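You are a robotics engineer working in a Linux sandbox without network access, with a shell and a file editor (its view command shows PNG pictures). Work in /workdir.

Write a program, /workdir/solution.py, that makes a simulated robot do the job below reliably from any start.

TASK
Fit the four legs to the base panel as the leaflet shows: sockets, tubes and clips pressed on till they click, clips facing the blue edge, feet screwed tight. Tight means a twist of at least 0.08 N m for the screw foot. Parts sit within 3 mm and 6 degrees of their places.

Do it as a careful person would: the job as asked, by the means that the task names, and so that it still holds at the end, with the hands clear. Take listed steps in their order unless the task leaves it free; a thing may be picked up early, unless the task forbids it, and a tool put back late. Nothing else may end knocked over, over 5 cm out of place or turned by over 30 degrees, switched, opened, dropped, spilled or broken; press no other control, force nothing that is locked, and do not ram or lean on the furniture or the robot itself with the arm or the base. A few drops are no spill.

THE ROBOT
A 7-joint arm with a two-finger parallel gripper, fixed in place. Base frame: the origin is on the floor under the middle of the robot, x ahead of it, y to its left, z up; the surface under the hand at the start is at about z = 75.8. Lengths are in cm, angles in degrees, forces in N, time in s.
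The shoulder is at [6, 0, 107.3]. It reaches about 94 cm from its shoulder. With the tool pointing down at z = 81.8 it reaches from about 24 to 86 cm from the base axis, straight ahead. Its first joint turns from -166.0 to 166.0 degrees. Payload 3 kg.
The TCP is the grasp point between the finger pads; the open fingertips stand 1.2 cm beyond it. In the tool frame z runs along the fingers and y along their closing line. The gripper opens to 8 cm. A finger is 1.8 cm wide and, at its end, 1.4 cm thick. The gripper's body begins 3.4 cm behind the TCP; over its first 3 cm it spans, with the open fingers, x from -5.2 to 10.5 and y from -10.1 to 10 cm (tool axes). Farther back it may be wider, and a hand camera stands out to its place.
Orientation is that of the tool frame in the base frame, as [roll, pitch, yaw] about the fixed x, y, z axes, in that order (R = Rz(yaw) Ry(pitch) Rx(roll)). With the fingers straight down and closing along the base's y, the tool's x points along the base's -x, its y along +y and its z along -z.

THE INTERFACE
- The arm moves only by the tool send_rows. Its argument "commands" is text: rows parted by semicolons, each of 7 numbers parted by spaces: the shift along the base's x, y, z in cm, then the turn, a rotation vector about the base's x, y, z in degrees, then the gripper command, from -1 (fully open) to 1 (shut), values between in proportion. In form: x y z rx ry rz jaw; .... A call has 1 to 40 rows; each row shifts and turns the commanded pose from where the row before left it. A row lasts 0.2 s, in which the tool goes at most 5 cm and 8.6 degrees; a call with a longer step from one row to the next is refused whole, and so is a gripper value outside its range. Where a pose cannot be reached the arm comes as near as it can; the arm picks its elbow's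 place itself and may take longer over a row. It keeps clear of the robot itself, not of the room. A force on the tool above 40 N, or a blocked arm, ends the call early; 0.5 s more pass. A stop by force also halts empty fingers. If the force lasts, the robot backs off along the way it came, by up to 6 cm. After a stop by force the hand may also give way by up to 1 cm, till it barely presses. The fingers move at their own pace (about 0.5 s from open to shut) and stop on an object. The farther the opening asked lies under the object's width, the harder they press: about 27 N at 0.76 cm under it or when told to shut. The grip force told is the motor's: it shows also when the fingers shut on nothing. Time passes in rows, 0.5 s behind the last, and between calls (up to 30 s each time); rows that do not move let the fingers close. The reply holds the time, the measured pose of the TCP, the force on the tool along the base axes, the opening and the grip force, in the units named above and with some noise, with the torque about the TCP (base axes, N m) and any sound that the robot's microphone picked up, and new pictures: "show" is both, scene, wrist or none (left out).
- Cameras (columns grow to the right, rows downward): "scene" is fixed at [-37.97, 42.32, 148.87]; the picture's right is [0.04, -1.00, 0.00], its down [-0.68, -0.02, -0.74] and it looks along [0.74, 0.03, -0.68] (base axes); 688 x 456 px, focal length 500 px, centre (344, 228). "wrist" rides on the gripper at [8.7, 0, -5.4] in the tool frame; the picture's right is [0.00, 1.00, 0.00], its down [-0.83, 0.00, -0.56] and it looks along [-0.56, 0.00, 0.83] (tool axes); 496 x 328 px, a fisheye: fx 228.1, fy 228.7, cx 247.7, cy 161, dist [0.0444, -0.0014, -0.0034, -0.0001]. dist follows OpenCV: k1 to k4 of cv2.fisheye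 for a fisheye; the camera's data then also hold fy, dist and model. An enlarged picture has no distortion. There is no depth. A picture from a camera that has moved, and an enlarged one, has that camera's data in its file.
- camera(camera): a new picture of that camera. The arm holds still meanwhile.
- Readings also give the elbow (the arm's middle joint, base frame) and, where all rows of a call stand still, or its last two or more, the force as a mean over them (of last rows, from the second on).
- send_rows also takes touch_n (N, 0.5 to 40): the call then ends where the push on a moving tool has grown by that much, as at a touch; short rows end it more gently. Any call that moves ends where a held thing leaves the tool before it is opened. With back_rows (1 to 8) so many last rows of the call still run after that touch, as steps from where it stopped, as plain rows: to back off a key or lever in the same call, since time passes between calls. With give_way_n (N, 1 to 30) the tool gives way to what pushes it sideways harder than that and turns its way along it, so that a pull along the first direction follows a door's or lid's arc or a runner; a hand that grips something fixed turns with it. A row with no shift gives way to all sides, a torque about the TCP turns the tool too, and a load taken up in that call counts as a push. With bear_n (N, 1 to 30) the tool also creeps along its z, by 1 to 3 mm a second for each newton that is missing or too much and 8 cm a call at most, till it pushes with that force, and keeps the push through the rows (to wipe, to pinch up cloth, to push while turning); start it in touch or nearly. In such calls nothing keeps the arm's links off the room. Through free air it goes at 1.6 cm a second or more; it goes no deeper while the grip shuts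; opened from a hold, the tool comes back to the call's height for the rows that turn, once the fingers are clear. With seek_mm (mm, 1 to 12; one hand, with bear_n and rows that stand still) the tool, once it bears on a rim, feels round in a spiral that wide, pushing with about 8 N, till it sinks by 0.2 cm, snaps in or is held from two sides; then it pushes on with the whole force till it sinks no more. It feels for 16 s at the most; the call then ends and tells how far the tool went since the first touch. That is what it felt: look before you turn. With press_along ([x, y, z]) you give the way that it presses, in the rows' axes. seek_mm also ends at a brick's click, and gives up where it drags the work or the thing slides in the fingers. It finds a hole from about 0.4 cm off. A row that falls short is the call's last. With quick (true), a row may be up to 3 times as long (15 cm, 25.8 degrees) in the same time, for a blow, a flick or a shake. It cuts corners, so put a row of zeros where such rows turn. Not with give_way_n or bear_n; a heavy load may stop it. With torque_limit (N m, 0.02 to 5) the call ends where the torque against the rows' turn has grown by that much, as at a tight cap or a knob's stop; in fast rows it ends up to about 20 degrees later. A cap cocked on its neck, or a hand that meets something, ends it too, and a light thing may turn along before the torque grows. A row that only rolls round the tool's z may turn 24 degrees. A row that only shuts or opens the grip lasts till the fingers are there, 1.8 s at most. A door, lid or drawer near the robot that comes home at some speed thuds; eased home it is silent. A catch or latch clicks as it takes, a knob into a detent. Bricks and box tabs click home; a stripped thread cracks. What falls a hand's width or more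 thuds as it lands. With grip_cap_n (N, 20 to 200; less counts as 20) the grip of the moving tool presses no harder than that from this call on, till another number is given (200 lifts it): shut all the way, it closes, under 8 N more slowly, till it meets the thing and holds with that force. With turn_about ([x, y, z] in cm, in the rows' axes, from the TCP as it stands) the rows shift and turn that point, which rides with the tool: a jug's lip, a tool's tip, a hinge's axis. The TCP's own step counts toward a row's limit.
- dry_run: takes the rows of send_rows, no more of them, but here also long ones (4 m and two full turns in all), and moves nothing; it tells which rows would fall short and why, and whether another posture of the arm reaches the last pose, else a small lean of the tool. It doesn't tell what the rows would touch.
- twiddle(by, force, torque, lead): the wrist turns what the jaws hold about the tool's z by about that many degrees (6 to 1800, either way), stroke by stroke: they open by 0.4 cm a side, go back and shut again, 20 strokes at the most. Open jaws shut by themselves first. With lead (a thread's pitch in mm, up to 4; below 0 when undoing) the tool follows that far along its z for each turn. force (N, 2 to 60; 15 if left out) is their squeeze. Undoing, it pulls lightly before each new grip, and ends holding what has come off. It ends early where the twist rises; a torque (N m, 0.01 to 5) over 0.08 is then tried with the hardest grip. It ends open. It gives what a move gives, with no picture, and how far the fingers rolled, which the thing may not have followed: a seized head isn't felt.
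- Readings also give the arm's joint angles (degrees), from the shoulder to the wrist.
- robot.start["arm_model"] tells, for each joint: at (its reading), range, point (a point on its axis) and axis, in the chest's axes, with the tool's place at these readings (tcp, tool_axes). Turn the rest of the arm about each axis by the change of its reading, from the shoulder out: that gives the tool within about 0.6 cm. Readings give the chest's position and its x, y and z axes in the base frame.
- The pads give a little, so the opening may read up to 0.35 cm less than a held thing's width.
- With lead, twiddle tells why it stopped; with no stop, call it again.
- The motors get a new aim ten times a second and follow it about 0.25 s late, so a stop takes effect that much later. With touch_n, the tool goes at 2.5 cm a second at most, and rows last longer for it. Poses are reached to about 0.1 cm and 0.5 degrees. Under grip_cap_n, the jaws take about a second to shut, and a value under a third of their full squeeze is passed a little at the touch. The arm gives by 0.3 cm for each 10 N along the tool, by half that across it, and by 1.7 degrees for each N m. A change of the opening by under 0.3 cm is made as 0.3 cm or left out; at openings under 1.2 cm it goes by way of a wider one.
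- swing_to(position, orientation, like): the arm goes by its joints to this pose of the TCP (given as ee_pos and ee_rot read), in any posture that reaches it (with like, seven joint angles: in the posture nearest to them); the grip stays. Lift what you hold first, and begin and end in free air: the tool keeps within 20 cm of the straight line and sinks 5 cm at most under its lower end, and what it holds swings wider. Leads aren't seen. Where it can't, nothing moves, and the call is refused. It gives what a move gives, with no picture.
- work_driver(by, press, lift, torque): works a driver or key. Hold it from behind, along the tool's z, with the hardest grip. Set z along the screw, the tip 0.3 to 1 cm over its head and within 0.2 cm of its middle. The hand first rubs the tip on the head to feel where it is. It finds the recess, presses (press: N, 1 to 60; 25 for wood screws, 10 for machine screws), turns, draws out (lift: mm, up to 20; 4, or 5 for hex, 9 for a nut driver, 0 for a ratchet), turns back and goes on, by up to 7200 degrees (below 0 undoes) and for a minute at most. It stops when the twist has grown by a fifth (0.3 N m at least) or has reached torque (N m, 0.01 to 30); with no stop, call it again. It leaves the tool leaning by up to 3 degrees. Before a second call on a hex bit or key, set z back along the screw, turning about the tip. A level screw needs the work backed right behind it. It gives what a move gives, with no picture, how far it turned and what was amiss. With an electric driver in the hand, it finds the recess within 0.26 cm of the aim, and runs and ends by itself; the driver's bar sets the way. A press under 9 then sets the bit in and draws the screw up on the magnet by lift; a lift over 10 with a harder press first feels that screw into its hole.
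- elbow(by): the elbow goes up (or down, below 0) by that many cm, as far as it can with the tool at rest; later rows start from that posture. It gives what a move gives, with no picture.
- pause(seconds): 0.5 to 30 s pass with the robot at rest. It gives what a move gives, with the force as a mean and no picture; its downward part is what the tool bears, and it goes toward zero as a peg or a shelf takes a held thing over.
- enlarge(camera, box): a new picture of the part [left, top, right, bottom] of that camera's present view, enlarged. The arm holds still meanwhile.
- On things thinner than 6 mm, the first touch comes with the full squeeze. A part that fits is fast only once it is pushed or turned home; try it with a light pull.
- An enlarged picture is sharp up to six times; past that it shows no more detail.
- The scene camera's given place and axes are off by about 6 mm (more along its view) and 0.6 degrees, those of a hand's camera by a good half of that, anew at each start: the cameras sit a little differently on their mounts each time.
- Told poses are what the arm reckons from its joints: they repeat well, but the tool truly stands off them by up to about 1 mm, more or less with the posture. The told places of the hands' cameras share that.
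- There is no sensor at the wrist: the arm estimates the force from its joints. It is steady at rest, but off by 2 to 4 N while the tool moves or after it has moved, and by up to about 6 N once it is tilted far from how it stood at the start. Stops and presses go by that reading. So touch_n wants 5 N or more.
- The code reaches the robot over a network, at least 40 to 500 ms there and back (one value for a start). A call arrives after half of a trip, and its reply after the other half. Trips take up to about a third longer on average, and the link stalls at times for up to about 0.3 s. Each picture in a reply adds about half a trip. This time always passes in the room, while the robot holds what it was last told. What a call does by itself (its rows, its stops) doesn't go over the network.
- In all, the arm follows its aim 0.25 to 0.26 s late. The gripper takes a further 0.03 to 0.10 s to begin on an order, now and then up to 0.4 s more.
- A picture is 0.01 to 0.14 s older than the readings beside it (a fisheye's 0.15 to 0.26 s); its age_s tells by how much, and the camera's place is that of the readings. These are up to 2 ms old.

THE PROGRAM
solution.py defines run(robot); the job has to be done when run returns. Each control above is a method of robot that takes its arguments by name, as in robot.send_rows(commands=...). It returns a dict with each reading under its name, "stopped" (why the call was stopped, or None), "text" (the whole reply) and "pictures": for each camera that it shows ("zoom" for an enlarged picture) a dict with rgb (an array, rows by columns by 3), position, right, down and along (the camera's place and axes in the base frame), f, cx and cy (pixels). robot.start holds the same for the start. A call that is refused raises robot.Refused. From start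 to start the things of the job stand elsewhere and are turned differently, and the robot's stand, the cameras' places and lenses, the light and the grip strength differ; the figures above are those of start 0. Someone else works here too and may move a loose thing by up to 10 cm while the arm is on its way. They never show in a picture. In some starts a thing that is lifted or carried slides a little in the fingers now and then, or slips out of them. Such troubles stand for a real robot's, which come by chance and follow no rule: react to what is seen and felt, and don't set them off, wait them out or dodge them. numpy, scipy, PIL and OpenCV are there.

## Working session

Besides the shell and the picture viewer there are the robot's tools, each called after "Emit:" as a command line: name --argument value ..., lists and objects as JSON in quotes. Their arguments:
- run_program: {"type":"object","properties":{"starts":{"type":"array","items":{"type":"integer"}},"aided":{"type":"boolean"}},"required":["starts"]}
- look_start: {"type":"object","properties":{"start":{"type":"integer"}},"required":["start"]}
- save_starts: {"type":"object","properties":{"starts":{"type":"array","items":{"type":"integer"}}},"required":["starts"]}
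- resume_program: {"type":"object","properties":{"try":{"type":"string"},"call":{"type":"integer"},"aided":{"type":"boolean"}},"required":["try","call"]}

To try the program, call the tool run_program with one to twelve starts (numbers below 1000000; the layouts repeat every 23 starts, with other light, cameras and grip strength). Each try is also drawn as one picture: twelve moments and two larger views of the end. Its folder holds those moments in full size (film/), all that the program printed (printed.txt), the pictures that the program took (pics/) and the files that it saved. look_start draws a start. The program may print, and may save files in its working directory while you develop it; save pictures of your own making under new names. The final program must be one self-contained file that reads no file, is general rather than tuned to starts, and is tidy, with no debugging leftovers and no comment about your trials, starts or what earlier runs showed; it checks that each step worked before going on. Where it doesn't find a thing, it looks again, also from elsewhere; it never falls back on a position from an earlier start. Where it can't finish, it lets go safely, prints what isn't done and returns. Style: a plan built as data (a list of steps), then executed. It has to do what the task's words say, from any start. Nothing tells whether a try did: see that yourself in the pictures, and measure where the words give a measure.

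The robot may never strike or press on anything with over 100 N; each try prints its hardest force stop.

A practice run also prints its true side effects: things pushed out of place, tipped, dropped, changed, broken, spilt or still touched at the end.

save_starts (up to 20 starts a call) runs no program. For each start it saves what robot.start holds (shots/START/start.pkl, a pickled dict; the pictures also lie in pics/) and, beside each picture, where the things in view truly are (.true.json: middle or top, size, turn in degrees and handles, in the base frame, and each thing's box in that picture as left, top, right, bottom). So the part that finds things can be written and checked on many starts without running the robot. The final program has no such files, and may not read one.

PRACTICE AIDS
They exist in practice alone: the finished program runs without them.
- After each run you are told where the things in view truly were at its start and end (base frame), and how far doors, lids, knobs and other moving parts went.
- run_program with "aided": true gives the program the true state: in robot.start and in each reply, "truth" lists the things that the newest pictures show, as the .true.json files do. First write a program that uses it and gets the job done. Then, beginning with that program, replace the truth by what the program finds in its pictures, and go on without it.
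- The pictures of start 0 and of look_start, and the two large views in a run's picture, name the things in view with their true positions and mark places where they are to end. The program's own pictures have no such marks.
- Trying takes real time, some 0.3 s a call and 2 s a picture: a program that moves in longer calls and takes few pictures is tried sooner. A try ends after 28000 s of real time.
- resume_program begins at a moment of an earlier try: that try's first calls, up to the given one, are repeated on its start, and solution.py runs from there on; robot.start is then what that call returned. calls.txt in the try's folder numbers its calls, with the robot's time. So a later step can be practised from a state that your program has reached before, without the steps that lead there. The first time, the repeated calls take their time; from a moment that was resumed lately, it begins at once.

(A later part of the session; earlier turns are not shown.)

View /workdir/runs/002_start0/z0.png

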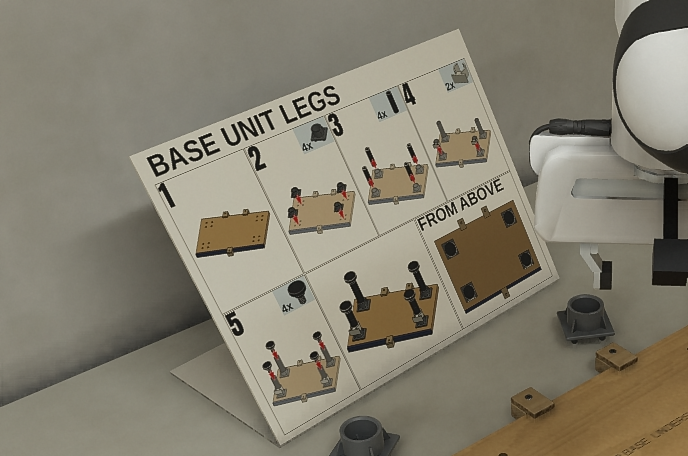

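View /workdir/runs/002_start0/z1.png

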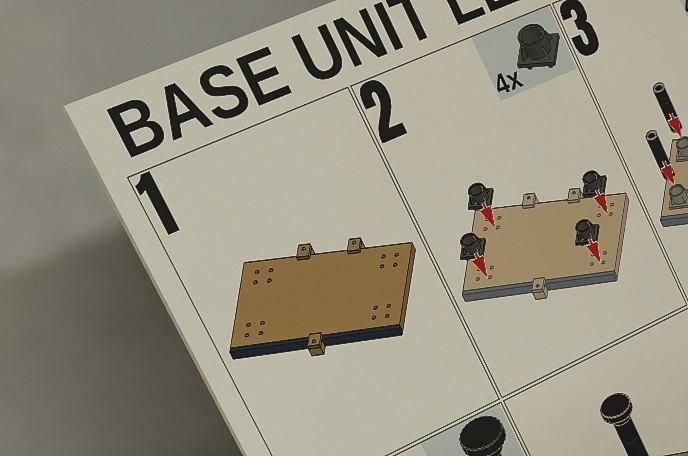

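View /workdir/runs/002_start0/z2.png

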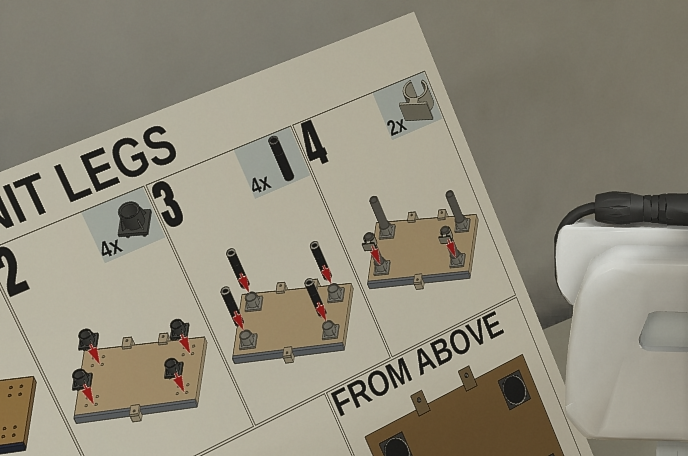

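View /workdir/runs/002_start0/z3.png

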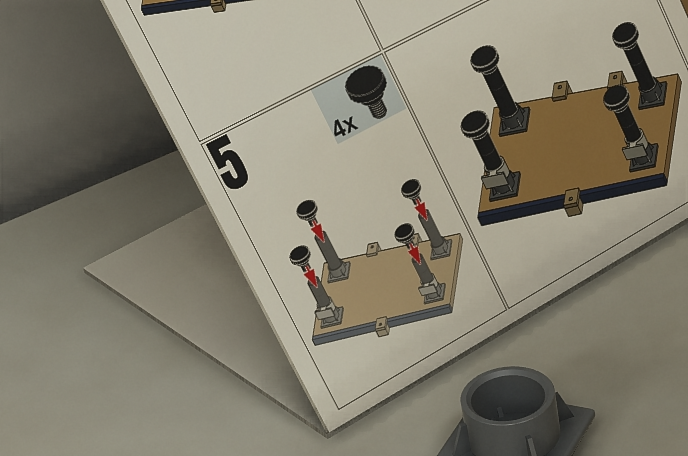

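View /workdir/runs/002_start0/z4.png

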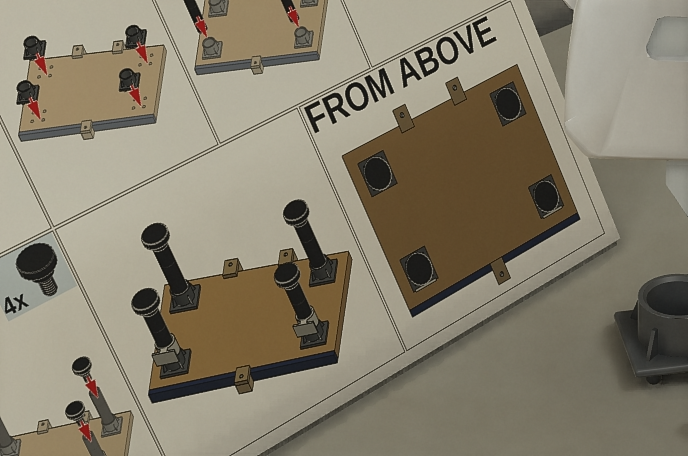

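View /workdir/runs/002_start0/z5.png

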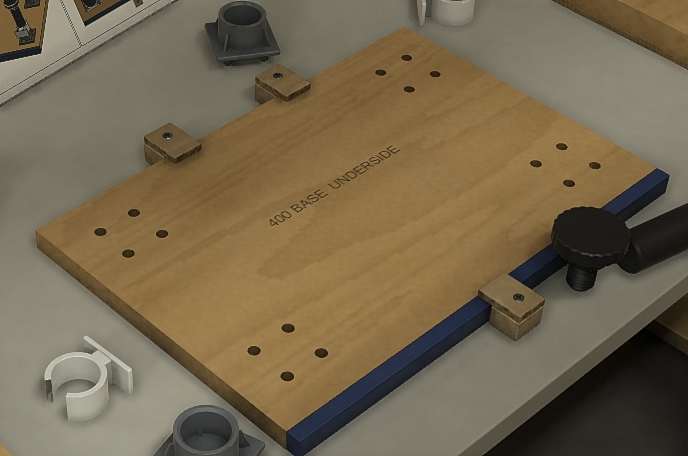

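View /workdir/runs/002_start0/z6.png

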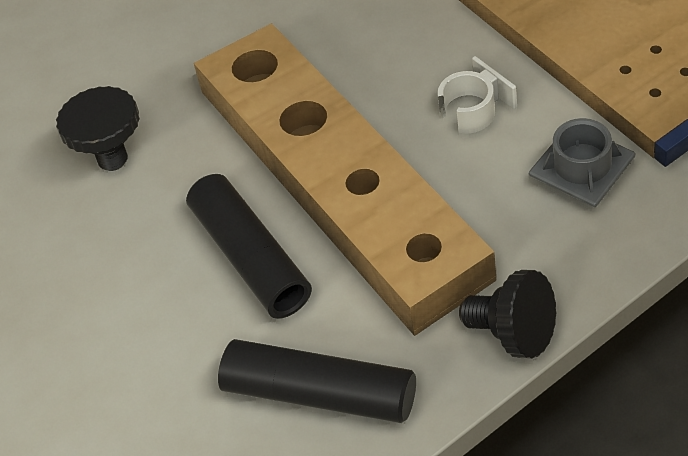

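View /workdir/runs/002_start0/film.png

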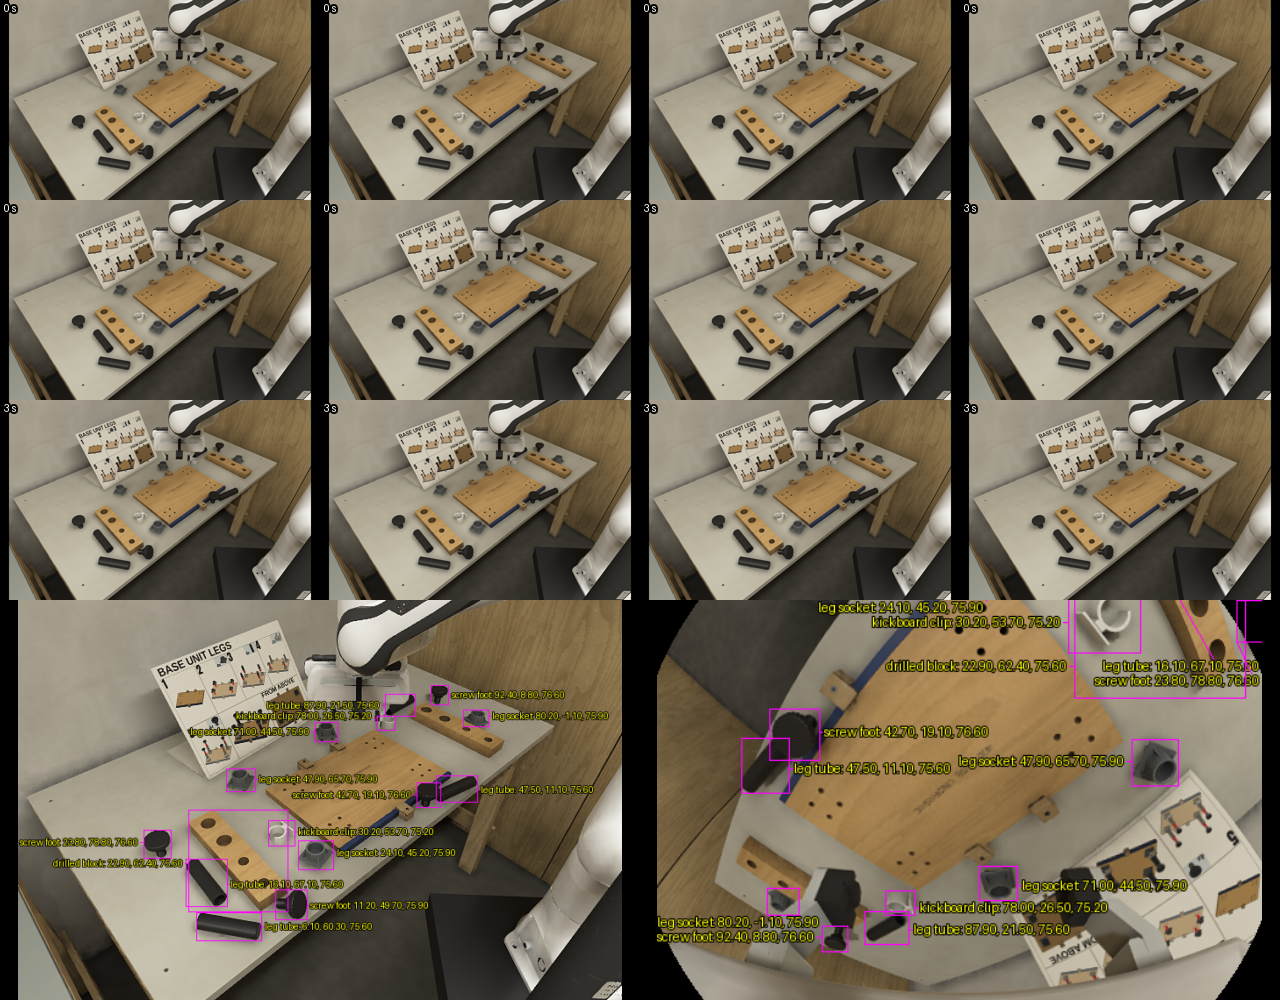

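```bash
cd /workdir; cat > /tmp/a.py <<'E'
import pickle, json, numpy as np
from PIL import Image
for s in range(20):
    d=pickle.load(open(f'shots/{s}/start.pkl','rb'))
    t=json.load(open(f'shots/{s}/pics/000_scene.true.json'))['things']
    print('==',s,d['ee_pos'],d['ee_rot'],d['joint angles'],d['chest position'],d['pictures']['scene']['position'],d['pictures']['scene']['f'], d['pictures']['scene']['rgb'].shape, d['pictures']['wrist']['f'])
    for n in sorted(set(x['name'] for x in t)):
        print('  ',n,[ (x['centre'],round(np.hypot(*x['centre'][:2])),x['yaw'],x['tilt']) for x in t if x['name']==n], set(tuple(x['size']) for x in t if x['name']==n))
for k in range(0,20,4):
    im=Image.new('RGB',(688*2,456*2))
    for i in range(4):
        d=pickle.load(open(f'shots/{k+i}/start.pkl','rb'))
        im.paste(Image.fromarray(d['pictures']['scene']['rgb']),(688*(i%2),456*(i//2)))
    im.save(f'/tmp/m{k}.png')
E
python3 /tmp/a.py | sed 's/np.float64//g' | cut -c1-230 | head -150
```

```text
== 0 [41.34, 37.74, 100.03] [180.0, 0.0, -180.0] [46.8, -0.3, 0.0, 130.0, 0.0, 50.3, 46.9] [-0.01, 0.01, 107.29] [-37.97  42.32 148.87] 499.9 (456, 688, 3) 228.1
   drilled block [([22.9, 62.4, 75.6], 66, -47.0, 0)] {(6.6, 28.0, 3.2)}
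   kickboard clip [([30.2, 53.7, 75.2], 62, 48.0, 0), ([78.0, 26.5, 75.2], 82, -180.0, 0)] {(4.6, 4.8, 2.4)}
   leg socket [([24.1, 45.2, 75.9], 51, 61.0, 0), ([80.2, -1.1, 75.9], 80, -65.0, 0), ([47.9, 65.7, 75.9], 81, 77.0, 0), ([71.0, 44.5, 75.9], 84, 104.0, 0)] {(5.6, 5.6, 3.9)}
   leg tube [([16.1, 67.1, 75.6], 69, 42.0, 90), ([47.5, 11.1, 75.6], 49, -146.0, 90), ([6.1, 60.3, 75.6], 61, 82.0, 90), ([87.9, 21.5, 75.6], 90, -45.0, 90)] {(3.1, 3.1, 11.5)}
   screw foot [([23.8, 78.8, 76.6], 82, -54.0, 0), ([92.4, 8.8, 76.6], 93, -131.0, 0), ([11.2, 49.7, 75.9], 51, -3.0, 67), ([42.7, 19.1, 76.6], 47, -165.0, 0)] {(5.4, 5.4, 5.2)}
== 1 [46.98, 8.42, 103.3] [179.9, 0.1, 179.9] [10.7, -19.8, 0.8, 145.7, 0.5, 54.0, 11.3] [-0.0, -0.01, 107.3] [ 22.45  89.82 148.46] 440.5 (456, 688, 3) 228.1
   drilled block [([47.5, 38.5, 75.6], 61, -90.0, 0)] {(6.6, 28.0, 3.2)}
   kickboard clip [([69.7, 7.6, 75.2], 70, -60.0, 0), ([62.8, -24.9, 75.2], 68, 23.0, 0)] {(4.6, 4.8, 2.4)}
   leg socket [([41.3, 52.6, 75.9], 67, 52.0, 0), ([41.1, -47.0, 75.9], 62, 178.0, 0), ([43.3, 27.3, 75.9], 51, -43.0, 0), ([71.8, -41.2, 75.9], 83, -106.0, 0)] {(5.6, 5.6, 3.9)}
   leg tube [([69.7, 24.0, 75.6], 74, 104.0, 90), ([68.5, -10.1, 75.6], 69, 41.0, 90), ([56.1, 26.0, 75.6], 62, 161.0, 90), ([51.3, -26.3, 75.6], 58, -118.0, 90)] {(3.1, 3.1, 11.5)}
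   screw foot [([50.1, 51.5, 76.6], 72, 103.0, 0), ([34.1, -23.0, 76.6], 41, 19.0, 0), ([58.7, 48.2, 76.6], 76, 133.0, 0), ([55.3, -50.0, 76.6], 75, 114.0, 0)] {(5.4, 5.4, 5.2)}
== 2 [39.36, 28.35, 98.24] [-180.0, 0.0, -180.0] [39.8, -11.5, 0.5, 145.9, 0.1, 45.7, 40.2] [-0.01, -0.0, 107.3] [ 42.05 -49.32 154.21] 510.6 (456, 688, 3) 228.1
   drilled block [([67.9, 6.4, 75.6], 68, -45.0, 0)] {(6.6, 28.0, 3.2)}
   kickboard clip [([30.7, 66.1, 75.2], 73, -167.0, 0), ([82.0, 30.0, 75.2], 87, 55.0, 0)] {(4.6, 4.8, 2.4)}
   leg socket [([13.7, 45.6, 75.9], 48, -46.0, 0), ([49.4, 7.4, 75.9], 50, -40.0, 0), ([50.4, 57.1, 75.9], 76, -62.0, 0), ([58.9, 18.2, 75.9], 62, -110.0, 0)] {(5.6, 5.6, 3.9)}
   leg tube [([-4.1, 55.5, 75.6], 56, -167.0, 90), ([64.0, -8.8, 75.5], 65, -106.0, 90), ([13.8, 78.1, 75.6], 79, -100.0, 90), ([70.1, -6.0, 75.6], 70, 169.0, 90)] {(3.1, 3.1, 11.5)}
   screw foot [([21.8, 33.5, 76.6], 40, 15.0, 0), ([77.9, -1.6, 76.6], 78, 22.0, 0), ([2.6, 68.7, 76.6], 69, -32.0, 0), ([82.9, 9.6, 76.6], 83, -41.0, 0)] {(5.4, 5.4, 5.2)}
== 3 [46.23, 16.16, 102.04] [179.9, -0.1, 179.8] [21.6, -15.9, 0.3, 144.0, 0.3, 52.0, 21.9] [-0.01, -0.0, 107.3] [  5.1  -59.21 164.88] 430.0 (456, 688, 3) 228.1
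   drilled block [([52.5, 43.5, 75.6], 68, -90.0, 0)] {(6.6, 28.0, 3.2)}
   kickboard clip [([75.4, 12.0, 75.2], 76, 161.0, 0), ([69.0, -25.7, 75.2], 74, 175.0, 0)] {(4.6, 4.8, 2.4)}
   leg socket [([42.7, 54.7, 75.9], 69, -97.0, 0), ([42.0, -23.0, 75.9], 48, 65.0, 0), ([62.5, 29.0, 75.9], 69, 153.0, 0), ([52.4, -24.5, 75.9], 58, -48.0, 0)] {(5.6, 5.6, 3.9)}
   leg tube [([38.6, 35.1, 75.6], 52, 124.0, 90), ([36.8, -44.6, 75.6], 58, -146.0, 90), ([76.7, 42.5, 75.6], 88, 119.0, 90), ([73.7, -13.0, 75.6], 75, 141.0, 90)] {(3.1, 3.1, 11.5)}
   screw foot [([51.8, 32.3, 76.6], 61, -117.0, 0), ([74.8, -36.0, 76.6], 83, -148.0, 0), ([56.8, 56.0, 76.6], 80, 15.0, 0), ([52.3, -41.8, 76.6], 67, -75.0, 0)] {(5.4, 5.4, 5.2)}
== 4 [5.88, 53.0, 101.64] [-180.0, 0.0, 180.0] [87.5, 0.5, 2.6, 126.4, 0.0, 53.0, 90.1] [-0.01, 0.0, 107.3] [-53.5   27.89 131.89] 576.6 (456, 688, 3) 228.1
   drilled block [([9.9, 57.3, 75.6], 58, -45.0, 0)] {(6.6, 28.0, 3.2)}
   kickboard clip [([41.6, 55.4, 75.2], 69, 69.0, 0), ([68.4, 23.4, 75.2], 72, 27.0, 0)] {(4.6, 4.8, 2.4)}
   leg socket [([15.6, 50.2, 75.9], 53, 90.0, 0), ([58.9, 16.2, 75.9], 61, 49.0, 0), ([28.2, 60.1, 75.9], 66, -61.0, 0), ([51.2, 11.3, 75.9], 52, -44.0, 0)] {(5.6, 5.6, 3.9)}
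   leg tube [([-3.3, 46.6, 75.6], 47, -45.0, 90), ([35.1, 11.9, 75.6], 37, 138.0, 90), ([15.2, 76.1, 75.6], 78, 14.0, 90), ([45.6, 1.9, 75.6], 46, -17.0, 90)] {(3.1, 3.1, 11.5)}
   screw foot [([8.3, 64.8, 76.6], 65, 124.0, 0), ([63.0, -13.1, 76.6], 64, -70.0, 0), ([15.5, 32.8, 76.6], 36, 120.0, 0), ([60.3, 31.6, 76.6], 68, -113.0, 0)] {(5.4, 5.4, 5.2)}
== 5 [35.56, 43.22, 108.51] [-180.0, 0.0, -180.0] [55.1, -4.6, 0.5, 121.9, 0.0, 62.7, 55.6] [-0.0, -0.02, 107.32] [-61.51  55.65 178.02] 626.4 (456, 688, 3) 228.1
   drilled block [([17.0, 64.3, 75.6], 67, -45.0, 0)] {(6.6, 28.0, 3.2)}
   kickboard clip [([37.6, 81.1, 75.2], 89, -171.0, 0), ([68.8, 39.4, 75.2], 79, -145.0, 0)] {(4.6, 4.8, 2.4)}
   leg socket [([38.0, 67.9, 75.9], 78, 118.0, 0), ([84.2, 30.3, 75.9], 89, -139.0, 0), ([24.9, 60.0, 75.9], 65, 14.0, 0), ([64.2, 51.4, 75.9], 82, -130.0, 0)] {(5.6, 5.6, 3.9)}
   leg tube [([23.4, 83.2, 75.6], 86, -158.0, 90), ([85.1, 10.8, 75.6], 86, -148.0, 90), ([7.3, 68.6, 75.6], 69, 51.0, 90), ([65.1, 21.2, 75.6], 68, 132.0, 90)] {(3.1, 3.1, 11.5)}
   screw foot [([0.6, 65.7, 76.6], 66, -20.0, 0), ([50.3, 13.1, 76.6], 52, -156.0, 0), ([21.9, 37.1, 76.6], 43, -16.0, 0), ([74.4, -3.5, 76.6], 74, -150.0, 0)] {(5.4, 5.4, 5.2)}
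== 6 [43.56, 7.26, 108.61] [180.0, 0.0, 180.0] [10.0, -30.0, 0.9, 146.1, 0.5, 63.9, 10.5] [-0.01, 0.01, 107.3] [-68.61  70.52 171.23] 626.4 (456, 688, 3) 228.1
   drilled block [([61.3, 2.3, 75.6], 61, -44.0, 0)] {(6.6, 28.0, 3.2)}
   kickboard clip [([23.5, 77.3, 75.2], 81, 95.0, 0), ([67.2, 21.4, 75.2], 71, -95.0, 0)] {(4.6, 4.8, 2.4)}
   leg socket [([10.3, 40.2, 75.9], 41, 82.0, 0), ([72.5, -9.2, 75.9], 73, 62.0, 0), ([18.8, 50.7, 75.9], 54, -128.0, 0), ([58.8, 16.1, 75.9], 61, 141.0, 0)] {(5.6, 5.6, 3.9)}
   leg tube [([34.6, 57.9, 75.6], 67, 147.0, 90), ([45.8, 4.0, 75.6], 46, -14.0, 90), ([5.4, 63.9, 75.6], 64, 31.0, 90), ([80.6, 1.9, 75.6], 81, 113.0, 90)] {(3.1, 3.1, 11.5)}
   screw foot [([-2.8, 51.6, 76.6], 52, 82.0, 0), ([83.5, 22.8, 76.6], 87, -138.0, 0), ([15.2, 32.2, 76.6], 36, -164.0, 0), ([58.9, -0.3, 77.2], 59, -44.0, 0)] {(5.4, 5.4, 5.2)}
== 7 [54.84, -3.92, 99.32] [180.0, 0.0, -180.0] [24.1, -4.5, -28.6, 135.6, -2.9, 48.4, -2.4] [-0.01, -0.01, 107.29] [  1.27  76.62 159.16] 445.2 (456, 688, 3) 228.1
   drilled block [([48.2, -18.4, 75.6], 52, -105.0, 0)] {(6.6, 28.0, 3.2)}
   kickboard clip [([43.7, 69.2, 75.2], 82, 28.0, 0), ([67.5, 1.8, 75.2], 68, -146.0, 0)] {(4.6, 4.8, 2.4)}
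   leg socket [([39.2, 44.3, 75.9], 59, -5.0, 0), ([54.2, -4.8, 75.9], 54, 54.0, 0), ([56.1, 49.4, 75.9], 75, -89.0, 0), ([74.4, -11.6, 75.9], 75, -19.0, 0)] {(5.6, 5.6, 3.9)}
   leg tube [([68.5, 37.2, 75.6], 78, 51.0, 90), ([33.6, 8.2, 75.5], 35, 177.0, 90), ([59.3, 42.7, 75.6], 73, -172.0, 90), ([71.0, 14.7, 75.6], 73, -47.0, 90)] {(3.1, 3.1, 11.5)}
   screw foot [([48.2, 47.5, 76.6], 68, 104.0, 0), ([33.8, -7.2, 76.6], 35, -140.0, 0), ([33.0, 32.9, 76.6], 47, 79.0, 0), ([38.9, -21.2, 76.6], 44, -117.0, 0)] {(5.4, 5.4, 5.2)}
== 8 [6.34, 54.85, 103.21] [180.0, 0.0, -179.9] [88.7, 2.5, 0.9, 121.5, -0.1, 56.1, 89.6] [0.0, 0.01, 107.31] [ 44.14 -21.77 171.36] 526.8 (456, 688, 3) 228.1
   drilled block [([9.9, 71.4, 75.6], 72, -45.0, 0)] {(6.6, 28.0, 3.2)}
   kickboard clip [([7.0, 82.3, 75.2], 83, 59.0, 0), ([70.3, 41.5, 75.2], 82, 154.0, 0)] {(4.6, 4.8, 2.4)}
   leg socket [([18.4, 63.9, 75.9], 66, 48.0, 0), ([50.2, 23.7, 75.9], 56, -39.0, 0), ([29.5, 85.3, 75.9], 90, -140.0, 0), ([64.9, 35.2, 75.9], 74, 18.0, 0)] {(5.6, 5.6, 3.9)}
   leg tube [([-5.3, 71.8, 75.6], 72, -123.0, 90), ([56.7, 54.0, 75.6], 78, -81.0, 90), ([34.2, 71.8, 75.6], 80, 172.0, 90), ([43.1, 18.4, 75.6], 47, 137.0, 90)] {(3.1, 3.1, 11.5)}
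   screw foot [([2.2, 63.8, 77.2], 64, -45.0, 0), ([76.0, 9.8, 76.6], 77, 63.0, 0), ([11.6, 57.4, 76.6], 59, 80.0, 0), ([79.9, 44.8, 76.6], 92, 90.0, 0)] {(5.4, 5.4, 5.2)}
== 9 [47.58, -9.46, 98.42] [-180.0, -0.1, -179.9] [3.9, -14.2, -16.9, 147.7, -5.7, 46.1, -8.6] [-0.02, -0.0, 107.3] [ 11.55  83.05 164.67] 389.6 (456, 688, 3) 228.1
   drilled block [([47.5, -28.5, 75.6], 55, -90.0, 0)] {(6.6, 28.0, 3.2)}
   kickboard clip [([72.7, 21.3, 75.2], 76, -105.0, 0), ([79.6, -21.6, 75.2], 82, 89.0, 0)] {(4.6, 4.8, 2.4)}
   leg socket [([36.4, 34.7, 75.9], 50, 59.0, 0), ([48.4, -20.0, 75.9], 52, -172.0, 0), ([52.1, 36.2, 75.9], 63, 141.0, 0), ([42.7, -40.4, 75.9], 59, -23.0, 0)] {(5.6, 5.6, 3.9)}
   leg tube [([70.4, 57.5, 75.6], 91, 165.0, 90), ([35.4, -20.5, 75.6], 41, 38.0, 90), ([37.8, 64.0, 75.6], 74, 122.0, 90), ([66.7, -5.7, 75.6], 67, -71.0, 90)] {(3.1, 3.1, 11.5)}
   screw foot [([43.4, 54.4, 75.9], 70, 171.0, 67), ([31.4, -11.5, 76.6], 33, -50.0, 0), ([62.7, 57.6, 76.6], 85, 6.0, 0), ([70.2, -33.8, 76.6], 78, 87.0, 0)] {(5.4, 5.4, 5.2)}
== 10 [26.32, 48.69, 108.29] [180.0, 0.0, 180.0] [65.9, -3.9, 1.4, 121.4, 0.1, 62.5, 67.2] [0.01, 0.01, 107.29] [ 44.99 -42.47 162.28] 455.9 (456, 688, 3) 228.1
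   drilled block [([9.4, 61.8, 75.6], 63, -43.0, 0)] {(6.6, 28.0, 3.2)}
   kickboard clip [([53.8, 49.0, 75.2], 73, 134.0, 0), ([87.2, 17.9, 75.2], 89, -74.0, 0)] {(4.6, 4.8, 2.4)}
   leg socket [([20.2, 52.3, 75.9], 56, 165.0, 0), ([55.6, 6.9, 75.9], 56, 14.0, 0), ([26.4, 62.9, 75.9], 68, 60.0, 0), ([68.3, -8.8, 75.9], 69, 171.0, 0)] {(5.6, 5.6, 3.9)}
   leg tube [([34.6, 75.8, 75.6], 83, -5.0, 90), ([69.9, 20.5, 75.6], 73, 45.0, 90), ([31.2, 57.8, 75.5], 66, 113.0, 90), ([55.2, 14.8, 75.6], 57, -32.0, 90)] {(3.1, 3.1, 11.5)}
   screw foot [([0.5, 60.5, 76.6], 61, -58.0, 0), ([40.4, 12.2, 76.6], 42, 172.0, 0), ([20.4, 34.5, 76.6], 40, 143.0, 0), ([65.1, 34.6, 76.6], 74, 65.0, 0)] {(5.4, 5.4, 5.2)}
== 11 [45.27, -10.13, 108.39] [-180.0, 0.0, -180.0] [-13.4, -25.5, -1.0, 142.8, -0.5, 62.7, -14.1] [-0.0, -0.01, 107.31] [-14.53  96.47 178.51] 626.4 (456, 688, 3) 228.1
   drilled block [([52.5, -33.5, 75.6], 62, -90.0, 0)] {(6.6, 28.0, 3.2)}
   kickboard clip [([62.6, 35.5, 75.2], 72, 87.0, 0), ([62.3, -21.1, 75.2], 66, -92.0, 0)] {(4.6, 4.8, 2.4)}
   leg socket [([42.0, 57.1, 75.9], 71, -170.0, 0), ([43.1, -19.0, 75.9], 47, 111.0, 0), ([52.4, 32.6, 75.9], 62, -51.0, 0), ([71.0, -43.3, 75.9], 83, 124.0, 0)] {(5.6, 5.6, 3.9)}
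   leg tube [([75.4, 39.6, 75.6], 85, 177.0, 90), ([74.9, -25.4, 75.6], 79, -127.0, 90), ([79.0, 31.3, 75.6], 85, 172.0, 90), ([50.3, -17.1, 79.7], 53, 164.0, 0)] {(3.1, 3.1, 11.5)}
   screw foot [([39.9, 32.4, 76.6], 51, -159.0, 0), ([41.8, -42.2, 76.6], 59, 125.0, 0), ([62.6, 54.7, 76.6], 83, 29.0, 0), ([50.7, -43.5, 76.6], 67, -89.0, 0)] {(5.4, 5.4, 5.2)}
== 12 [42.82, 33.87, 106.42] [-180.0, 0.0, 180.0] [41.0, -7.6, 1.6, 128.4, 0.2, 59.2, 42.5] [0.01, -0.01, 107.31] [-25.56  42.8  174.64] 480.5 (456, 688, 3) 228.1
   drilled block [([60.8, 13.4, 75.6], 62, -45.0, 0)] {(6.6, 28.0, 3.2)}
   kickboard clip [([18.7, 59.6, 75.2], 62, 139.0, 0), ([56.2, 48.9, 75.2], 74, -2.0, 0)] {(4.6, 4.8, 2.4)}
   leg socket [([23.6, 69.1, 75.9], 73, 12.0, 0), ([45.9, 11.3, 75.9], 47, -37.0, 0), ([45.3, 62.5, 75.9], 77, 151.0, 0), ([60.4, 30.3, 75.9], 68, 101.0, 0)] {(5.6, 5.6, 3.9)}
   leg tube [([12.8, 41.6, 75.6], 44, -40.0, 90), ([66.2, 42.4, 75.6], 79, 124.0, 90), ([22.4, 83.7, 75.6], 87, 93.0, 90), ([52.4, 20.1, 75.6], 56, 68.0, 90)] {(3.1, 3.1, 11.5)}
   screw foot [([-9.4, 66.9, 76.6], 68, 99.0, 0), ([74.3, 7.7, 76.6], 75, 61.0, 0), ([0.8, 78.6, 76.6], 79, 15.0, 0), ([58.1, 3.5, 76.6], 58, 54.0, 0)] {(5.4, 5.4, 5.2)}
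== 13 [37.25, 41.76, 100.14] [-180.0, 0.0, -180.0] [52.9, 0.4, 0.3, 129.0, 0.0, 50.6, 53.2] [-0.02, 0.01, 107.3] [ 43.94  75.67 166.84] 423.6 (456, 688, 3) 228.1
   drilled block [([62.5, 43.5, 75.6], 76, -90.0, 0)] {(6.6, 28.0, 3.2)}
   kickboard clip [([68.3, 30.6, 75.2], 75, 60.0, 0), ([84.0, -22.3, 75.2], 87, -173.0, 0)] {(4.6, 4.8, 2.4)}
   leg socket [([59.0, 54.5, 75.9], 80, 174.0, 0), ([58.3, -21.0, 75.9], 62, -125.0, 0), ([53.3, 29.3, 75.9], 61, -154.0, 0), ([82.3, -12.3, 75.9], 83, 3.0, 0)] {(5.6, 5.6, 3.9)}
   leg tube [([88.8, 11.5, 75.6], 90, 76.0, 90), ([58.8, -48.3, 75.6], 76, 131.0, 90), ([80.9, 27.3, 75.6], 85, -16.0, 90), ([83.3, -42.8, 75.6], 94, 23.0, 90)] {(3.1, 3.1, 11.5)}
   screw foot [([48.8, 18.7, 76.6], 52, -171.0, 0), ([66.4, -44.1, 76.6], 80, 70.0, 0), ([49.2, 52.4, 76.6], 72, -113.0, 0), ([48.4, -15.6, 76.6], 51, 111.0, 0)] {(5.4, 5.4, 5.2)}
== 14 [13.66, 54.01, 99.01] [180.0, 0.0, -179.9] [81.8, 5.1, 0.1, 124.8, 0.0, 50.1, 81.8] [0.01, -0.01, 107.33] [ 73.87 -35.32 175.54] 389.3 (456, 688, 3) 228.1
   drilled block [([20.5, 53.7, 75.6], 57, -45.0, 0)] {(6.6, 28.0, 3.2)}
   kickboard clip [([52.9, 47.1, 75.2], 71, 52.0, 0), ([72.1, 30.5, 75.2], 78, -134.0, 0)] {(4.6, 4.8, 2.4)}
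   leg socket [([18.4, 34.1, 75.9], 39, -140.0, 0), ([61.4, 1.1, 75.9], 61, -101.0, 0), ([33.2, 50.6, 75.9], 61, 44.0, 0), ([85.1, 23.1, 75.9], 88, 112.0, 0)] {(5.6, 5.6, 3.9)}
   leg tube [([21.7, 43.4, 75.6], 49, 66.0, 90), ([72.4, 14.0, 75.6], 74, 122.0, 90), ([32.2, 71.7, 75.6], 79, 90.0, 90), ([93.1, 0.2, 75.6], 93, -49.0, 90)] {(3.1, 3.1, 11.5)}
   screw foot [([6.9, 51.3, 76.6], 52, 138.0, 0), ([86.0, -4.8, 76.6], 86, 96.0, 0), ([16.3, 62.0, 76.6], 64, 88.0, 0), ([78.4, -16.6, 76.6], 80, -146.0, 0)] {(5.4, 5.4, 5.2)}
== 15 [43.84, -3.61, 98.47] [-180.0, 0.0, -180.0] [-4.5, -22.1, -1.0, 155.8, -0.5, 46.4, -5.1] [0.01, -0.0, 107.31] [ 23.96 112.25 164.43] 607.6 (456, 688, 3) 228.1
   drilled block [([57.5, -33.5, 75.6], 67, -90.0, 0)] {(6.6, 28.0, 3.2)}
   kickboard clip [([66.9, 31.5, 75.2], 74, 54.0, 0), ([62.3, -41.7, 75.2], 75, 137.0, 0)] {(4.6, 4.8, 2.4)}
   leg socket [([45.4, 33.1, 75.9], 56, 13.0, 0), ([57.8, -24.3, 75.9], 63, -146.0, 0), ([57.2, 31.4, 75.9], 65, -41.0, 0), ([81.5, -31.0, 75.9], 87, -111.0, 0)] {(5.6, 5.6, 3.9)}
   leg tube [([79.0, 22.7, 75.6], 82, -111.0, 90), ([43.3, -7.5, 75.6], 44, -89.0, 90), ([87.4, 34.2, 75.6], 94, 2.0, 90), ([80.9, -19.5, 75.6], 83, -61.0, 90)] {(3.1, 3.1, 11.5)}
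   screw foot [([50.2, 52.4, 76.6], 73, -110.0, 0), ([49.4, -43.6, 76.6], 66, -53.0, 0), ([44.3, 24.1, 76.6], 50, 156.0, 0), ([71.2, -19.0, 76.6], 74, 43.0, 0)] {(5.4, 5.4, 5.2)}
== 16 [41.25, 13.33, 102.18] [-180.0, 0.0, -179.9] [20.5, -26.6, 0.3, 153.4, 0.1, 53.3, 20.5] [-0.0, 0.01, 107.29] [-43.12 110.72 199.41] 626.4 (456, 688, 3) 228.1
   drilled block [([50.4, 48.2, 75.6], 70, -87.0, 0)] {(6.6, 28.0, 3.2)}
   kickboard clip [([72.1, 37.9, 75.2], 81, -11.0, 0), ([53.0, -40.0, 75.2], 66, 23.0, 0)] {(4.6, 4.8, 2.4)}
   leg socket [([41.2, 32.8, 75.9], 53, 90.0, 0), ([62.8, -14.8, 75.9], 65, -145.0, 0), ([75.6, 48.3, 75.9], 90, 116.0, 0), ([74.9, 1.3, 75.9], 75, 173.0, 0)] {(5.6, 5.6, 3.9)}
   leg tube [([72.1, 22.1, 75.6], 75, -84.0, 90), ([79.9, -19.6, 75.6], 82, -104.0, 90), ([81.9, 37.5, 75.6], 90, 138.0, 90), ([72.2, -13.9, 75.6], 74, -64.0, 90)] {(3.1, 3.1, 11.5)}
   screw foot [([54.0, 48.4, 77.2], 73, 141.0, 0), ([52.0, -16.9, 76.6], 55, -56.0, 0), ([42.1, 58.7, 76.6], 72, 5.0, 0), ([45.4, -41.3, 76.6], 61, 3.0, 0)] {(5.4, 5.4, 5.2)}
== 17 [48.47, 2.36, 99.89] [-180.0, 0.0, 180.0] [3.0, -15.4, 0.2, 147.1, 0.0, 48.3, 3.1] [-0.0, 0.01, 107.31] [-15.92  86.52 183.87] 626.4 (456, 688, 3) 228.1
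   drilled block [([52.5, -28.5, 75.6], 60, -90.0, 0)] {(6.6, 28.0, 3.2)}
   kickboard clip [([74.7, 22.3, 75.2], 78, -14.0, 0), ([74.2, 7.7, 75.2], 75, -166.0, 0)] {(4.6, 4.8, 2.4)}
   leg socket [([39.2, 35.6, 75.9], 53, 102.0, 0), ([51.6, -14.9, 75.9], 54, -21.0, 0), ([59.3, 38.6, 75.9], 71, -149.0, 0), ([76.3, -11.7, 75.9], 77, -149.0, 0)] {(5.6, 5.6, 3.9)}
   leg tube [([53.4, 32.5, 75.5], 63, 97.0, 90), ([39.5, -11.6, 75.6], 41, -12.0, 90), ([36.0, 46.0, 75.6], 58, 86.0, 90), ([37.7, -18.3, 75.6], 42, 36.0, 90)] {(3.1, 3.1, 11.5)}
   screw foot [([47.0, 60.2, 76.6], 76, 109.0, 0), ([50.0, -40.5, 76.6], 64, 46.0, 0), ([37.8, 26.6, 76.6], 46, 115.0, 0), ([62.7, -19.8, 76.6], 66, -14.0, 0)] {(5.4, 5.4, 5.2)}
== 18 [40.97, 38.21, 99.6] [-180.0, 0.0, 179.9] [47.1, 0.2, 0.5, 130.1, 0.0, 49.6, 47.6] [-0.01, -0.0, 107.3] [ 24.04   2.38 194.32] 594.7 (456, 688, 3) 228.1
   drilled block [([47.5, 43.5, 75.6], 64, -90.0, 0)] {(6.6, 28.0, 3.2)}
   kickboard clip [([68.9, 13.5, 75.2], 70, -34.0, 0), ([62.9, -22.3, 75.2], 67, 13.0, 0)] {(4.6, 4.8, 2.4)}
   leg socket [([43.6, 35.0, 75.9], 56, 175.0, 0), ([35.3, -24.8, 75.9], 43, 71.0, 0), ([56.8, 33.1, 75.9], 66, 41.0, 0), ([47.0, -24.6, 75.9], 53, 41.0, 0)] {(5.6, 5.6, 3.9)}
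   leg tube [([68.0, 44.7, 75.6], 81, 72.0, 90), ([76.6, -34.1, 75.6], 84, -82.0, 90), ([31.2, 42.2, 75.6], 52, -84.0, 90), ([79.7, -19.1, 75.6], 82, -16.0, 90)] {(3.1, 3.1, 11.5)}
   screw foot [([51.1, 55.7, 76.6], 76, 135.0, 0), ([38.0, -39.0, 76.6], 54, -112.0, 0), ([66.4, 29.3, 76.6], 73, -21.0, 0), ([48.7, -41.8, 76.6], 64, 81.0, 0)] {(5.4, 5.4, 5.2)}
== 19 [40.15, 9.88, 99.56] [180.0, 0.0, -180.0] [15.8, -28.4, 0.3, 159.0, 0.2, 49.3, 16.0] [0.0, 0.02, 107.3] [ 19.02 -59.64 172.41] 480.5 (456, 688, 3) 228.1
   drilled block [([47.5, 33.5, 75.6], 58, -90.0, 0)] {(6.6, 28.0, 3.2)}
   kickboard clip [([71.5, 1.4, 75.2], 72, 165.0, 0), ([59.1, -28.8, 75.2], 66, -6.0, 0)] {(4.6, 4.8, 2.4)}
   leg socket [([72.0, 15.0, 75.9], 74, -61.0, 0), ([52.2, -55.4, 75.9], 76, -172.0, 0), ([60.4, 23.2, 75.9], 65, -43.0, 0), ([73.3, -19.7, 75.9], 76, 100.0, 0)] {(5.6, 5.6, 3.9)}
   leg tube [([65.9, 36.2, 75.6], 75, 19.0, 90), ([39.2, -31.2, 75.5], 50, 0.0, 90), ([50.6, 45.8, 75.6], 68, -150.0, 90), ([72.4, -36.2, 75.6], 81, -152.0, 90)] {(3.1, 3.1, 11.5)}
   screw foot [([47.5, 18.6, 76.6], 51, 53.0, 0), ([33.4, -17.1, 76.6], 38, -105.0, 0), ([38.1, 46.4, 76.6], 60, -81.0, 0), ([48.5, -28.2, 76.6], 56, 15.0, 0)] {(5.4, 5.4, 5.2)}
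```

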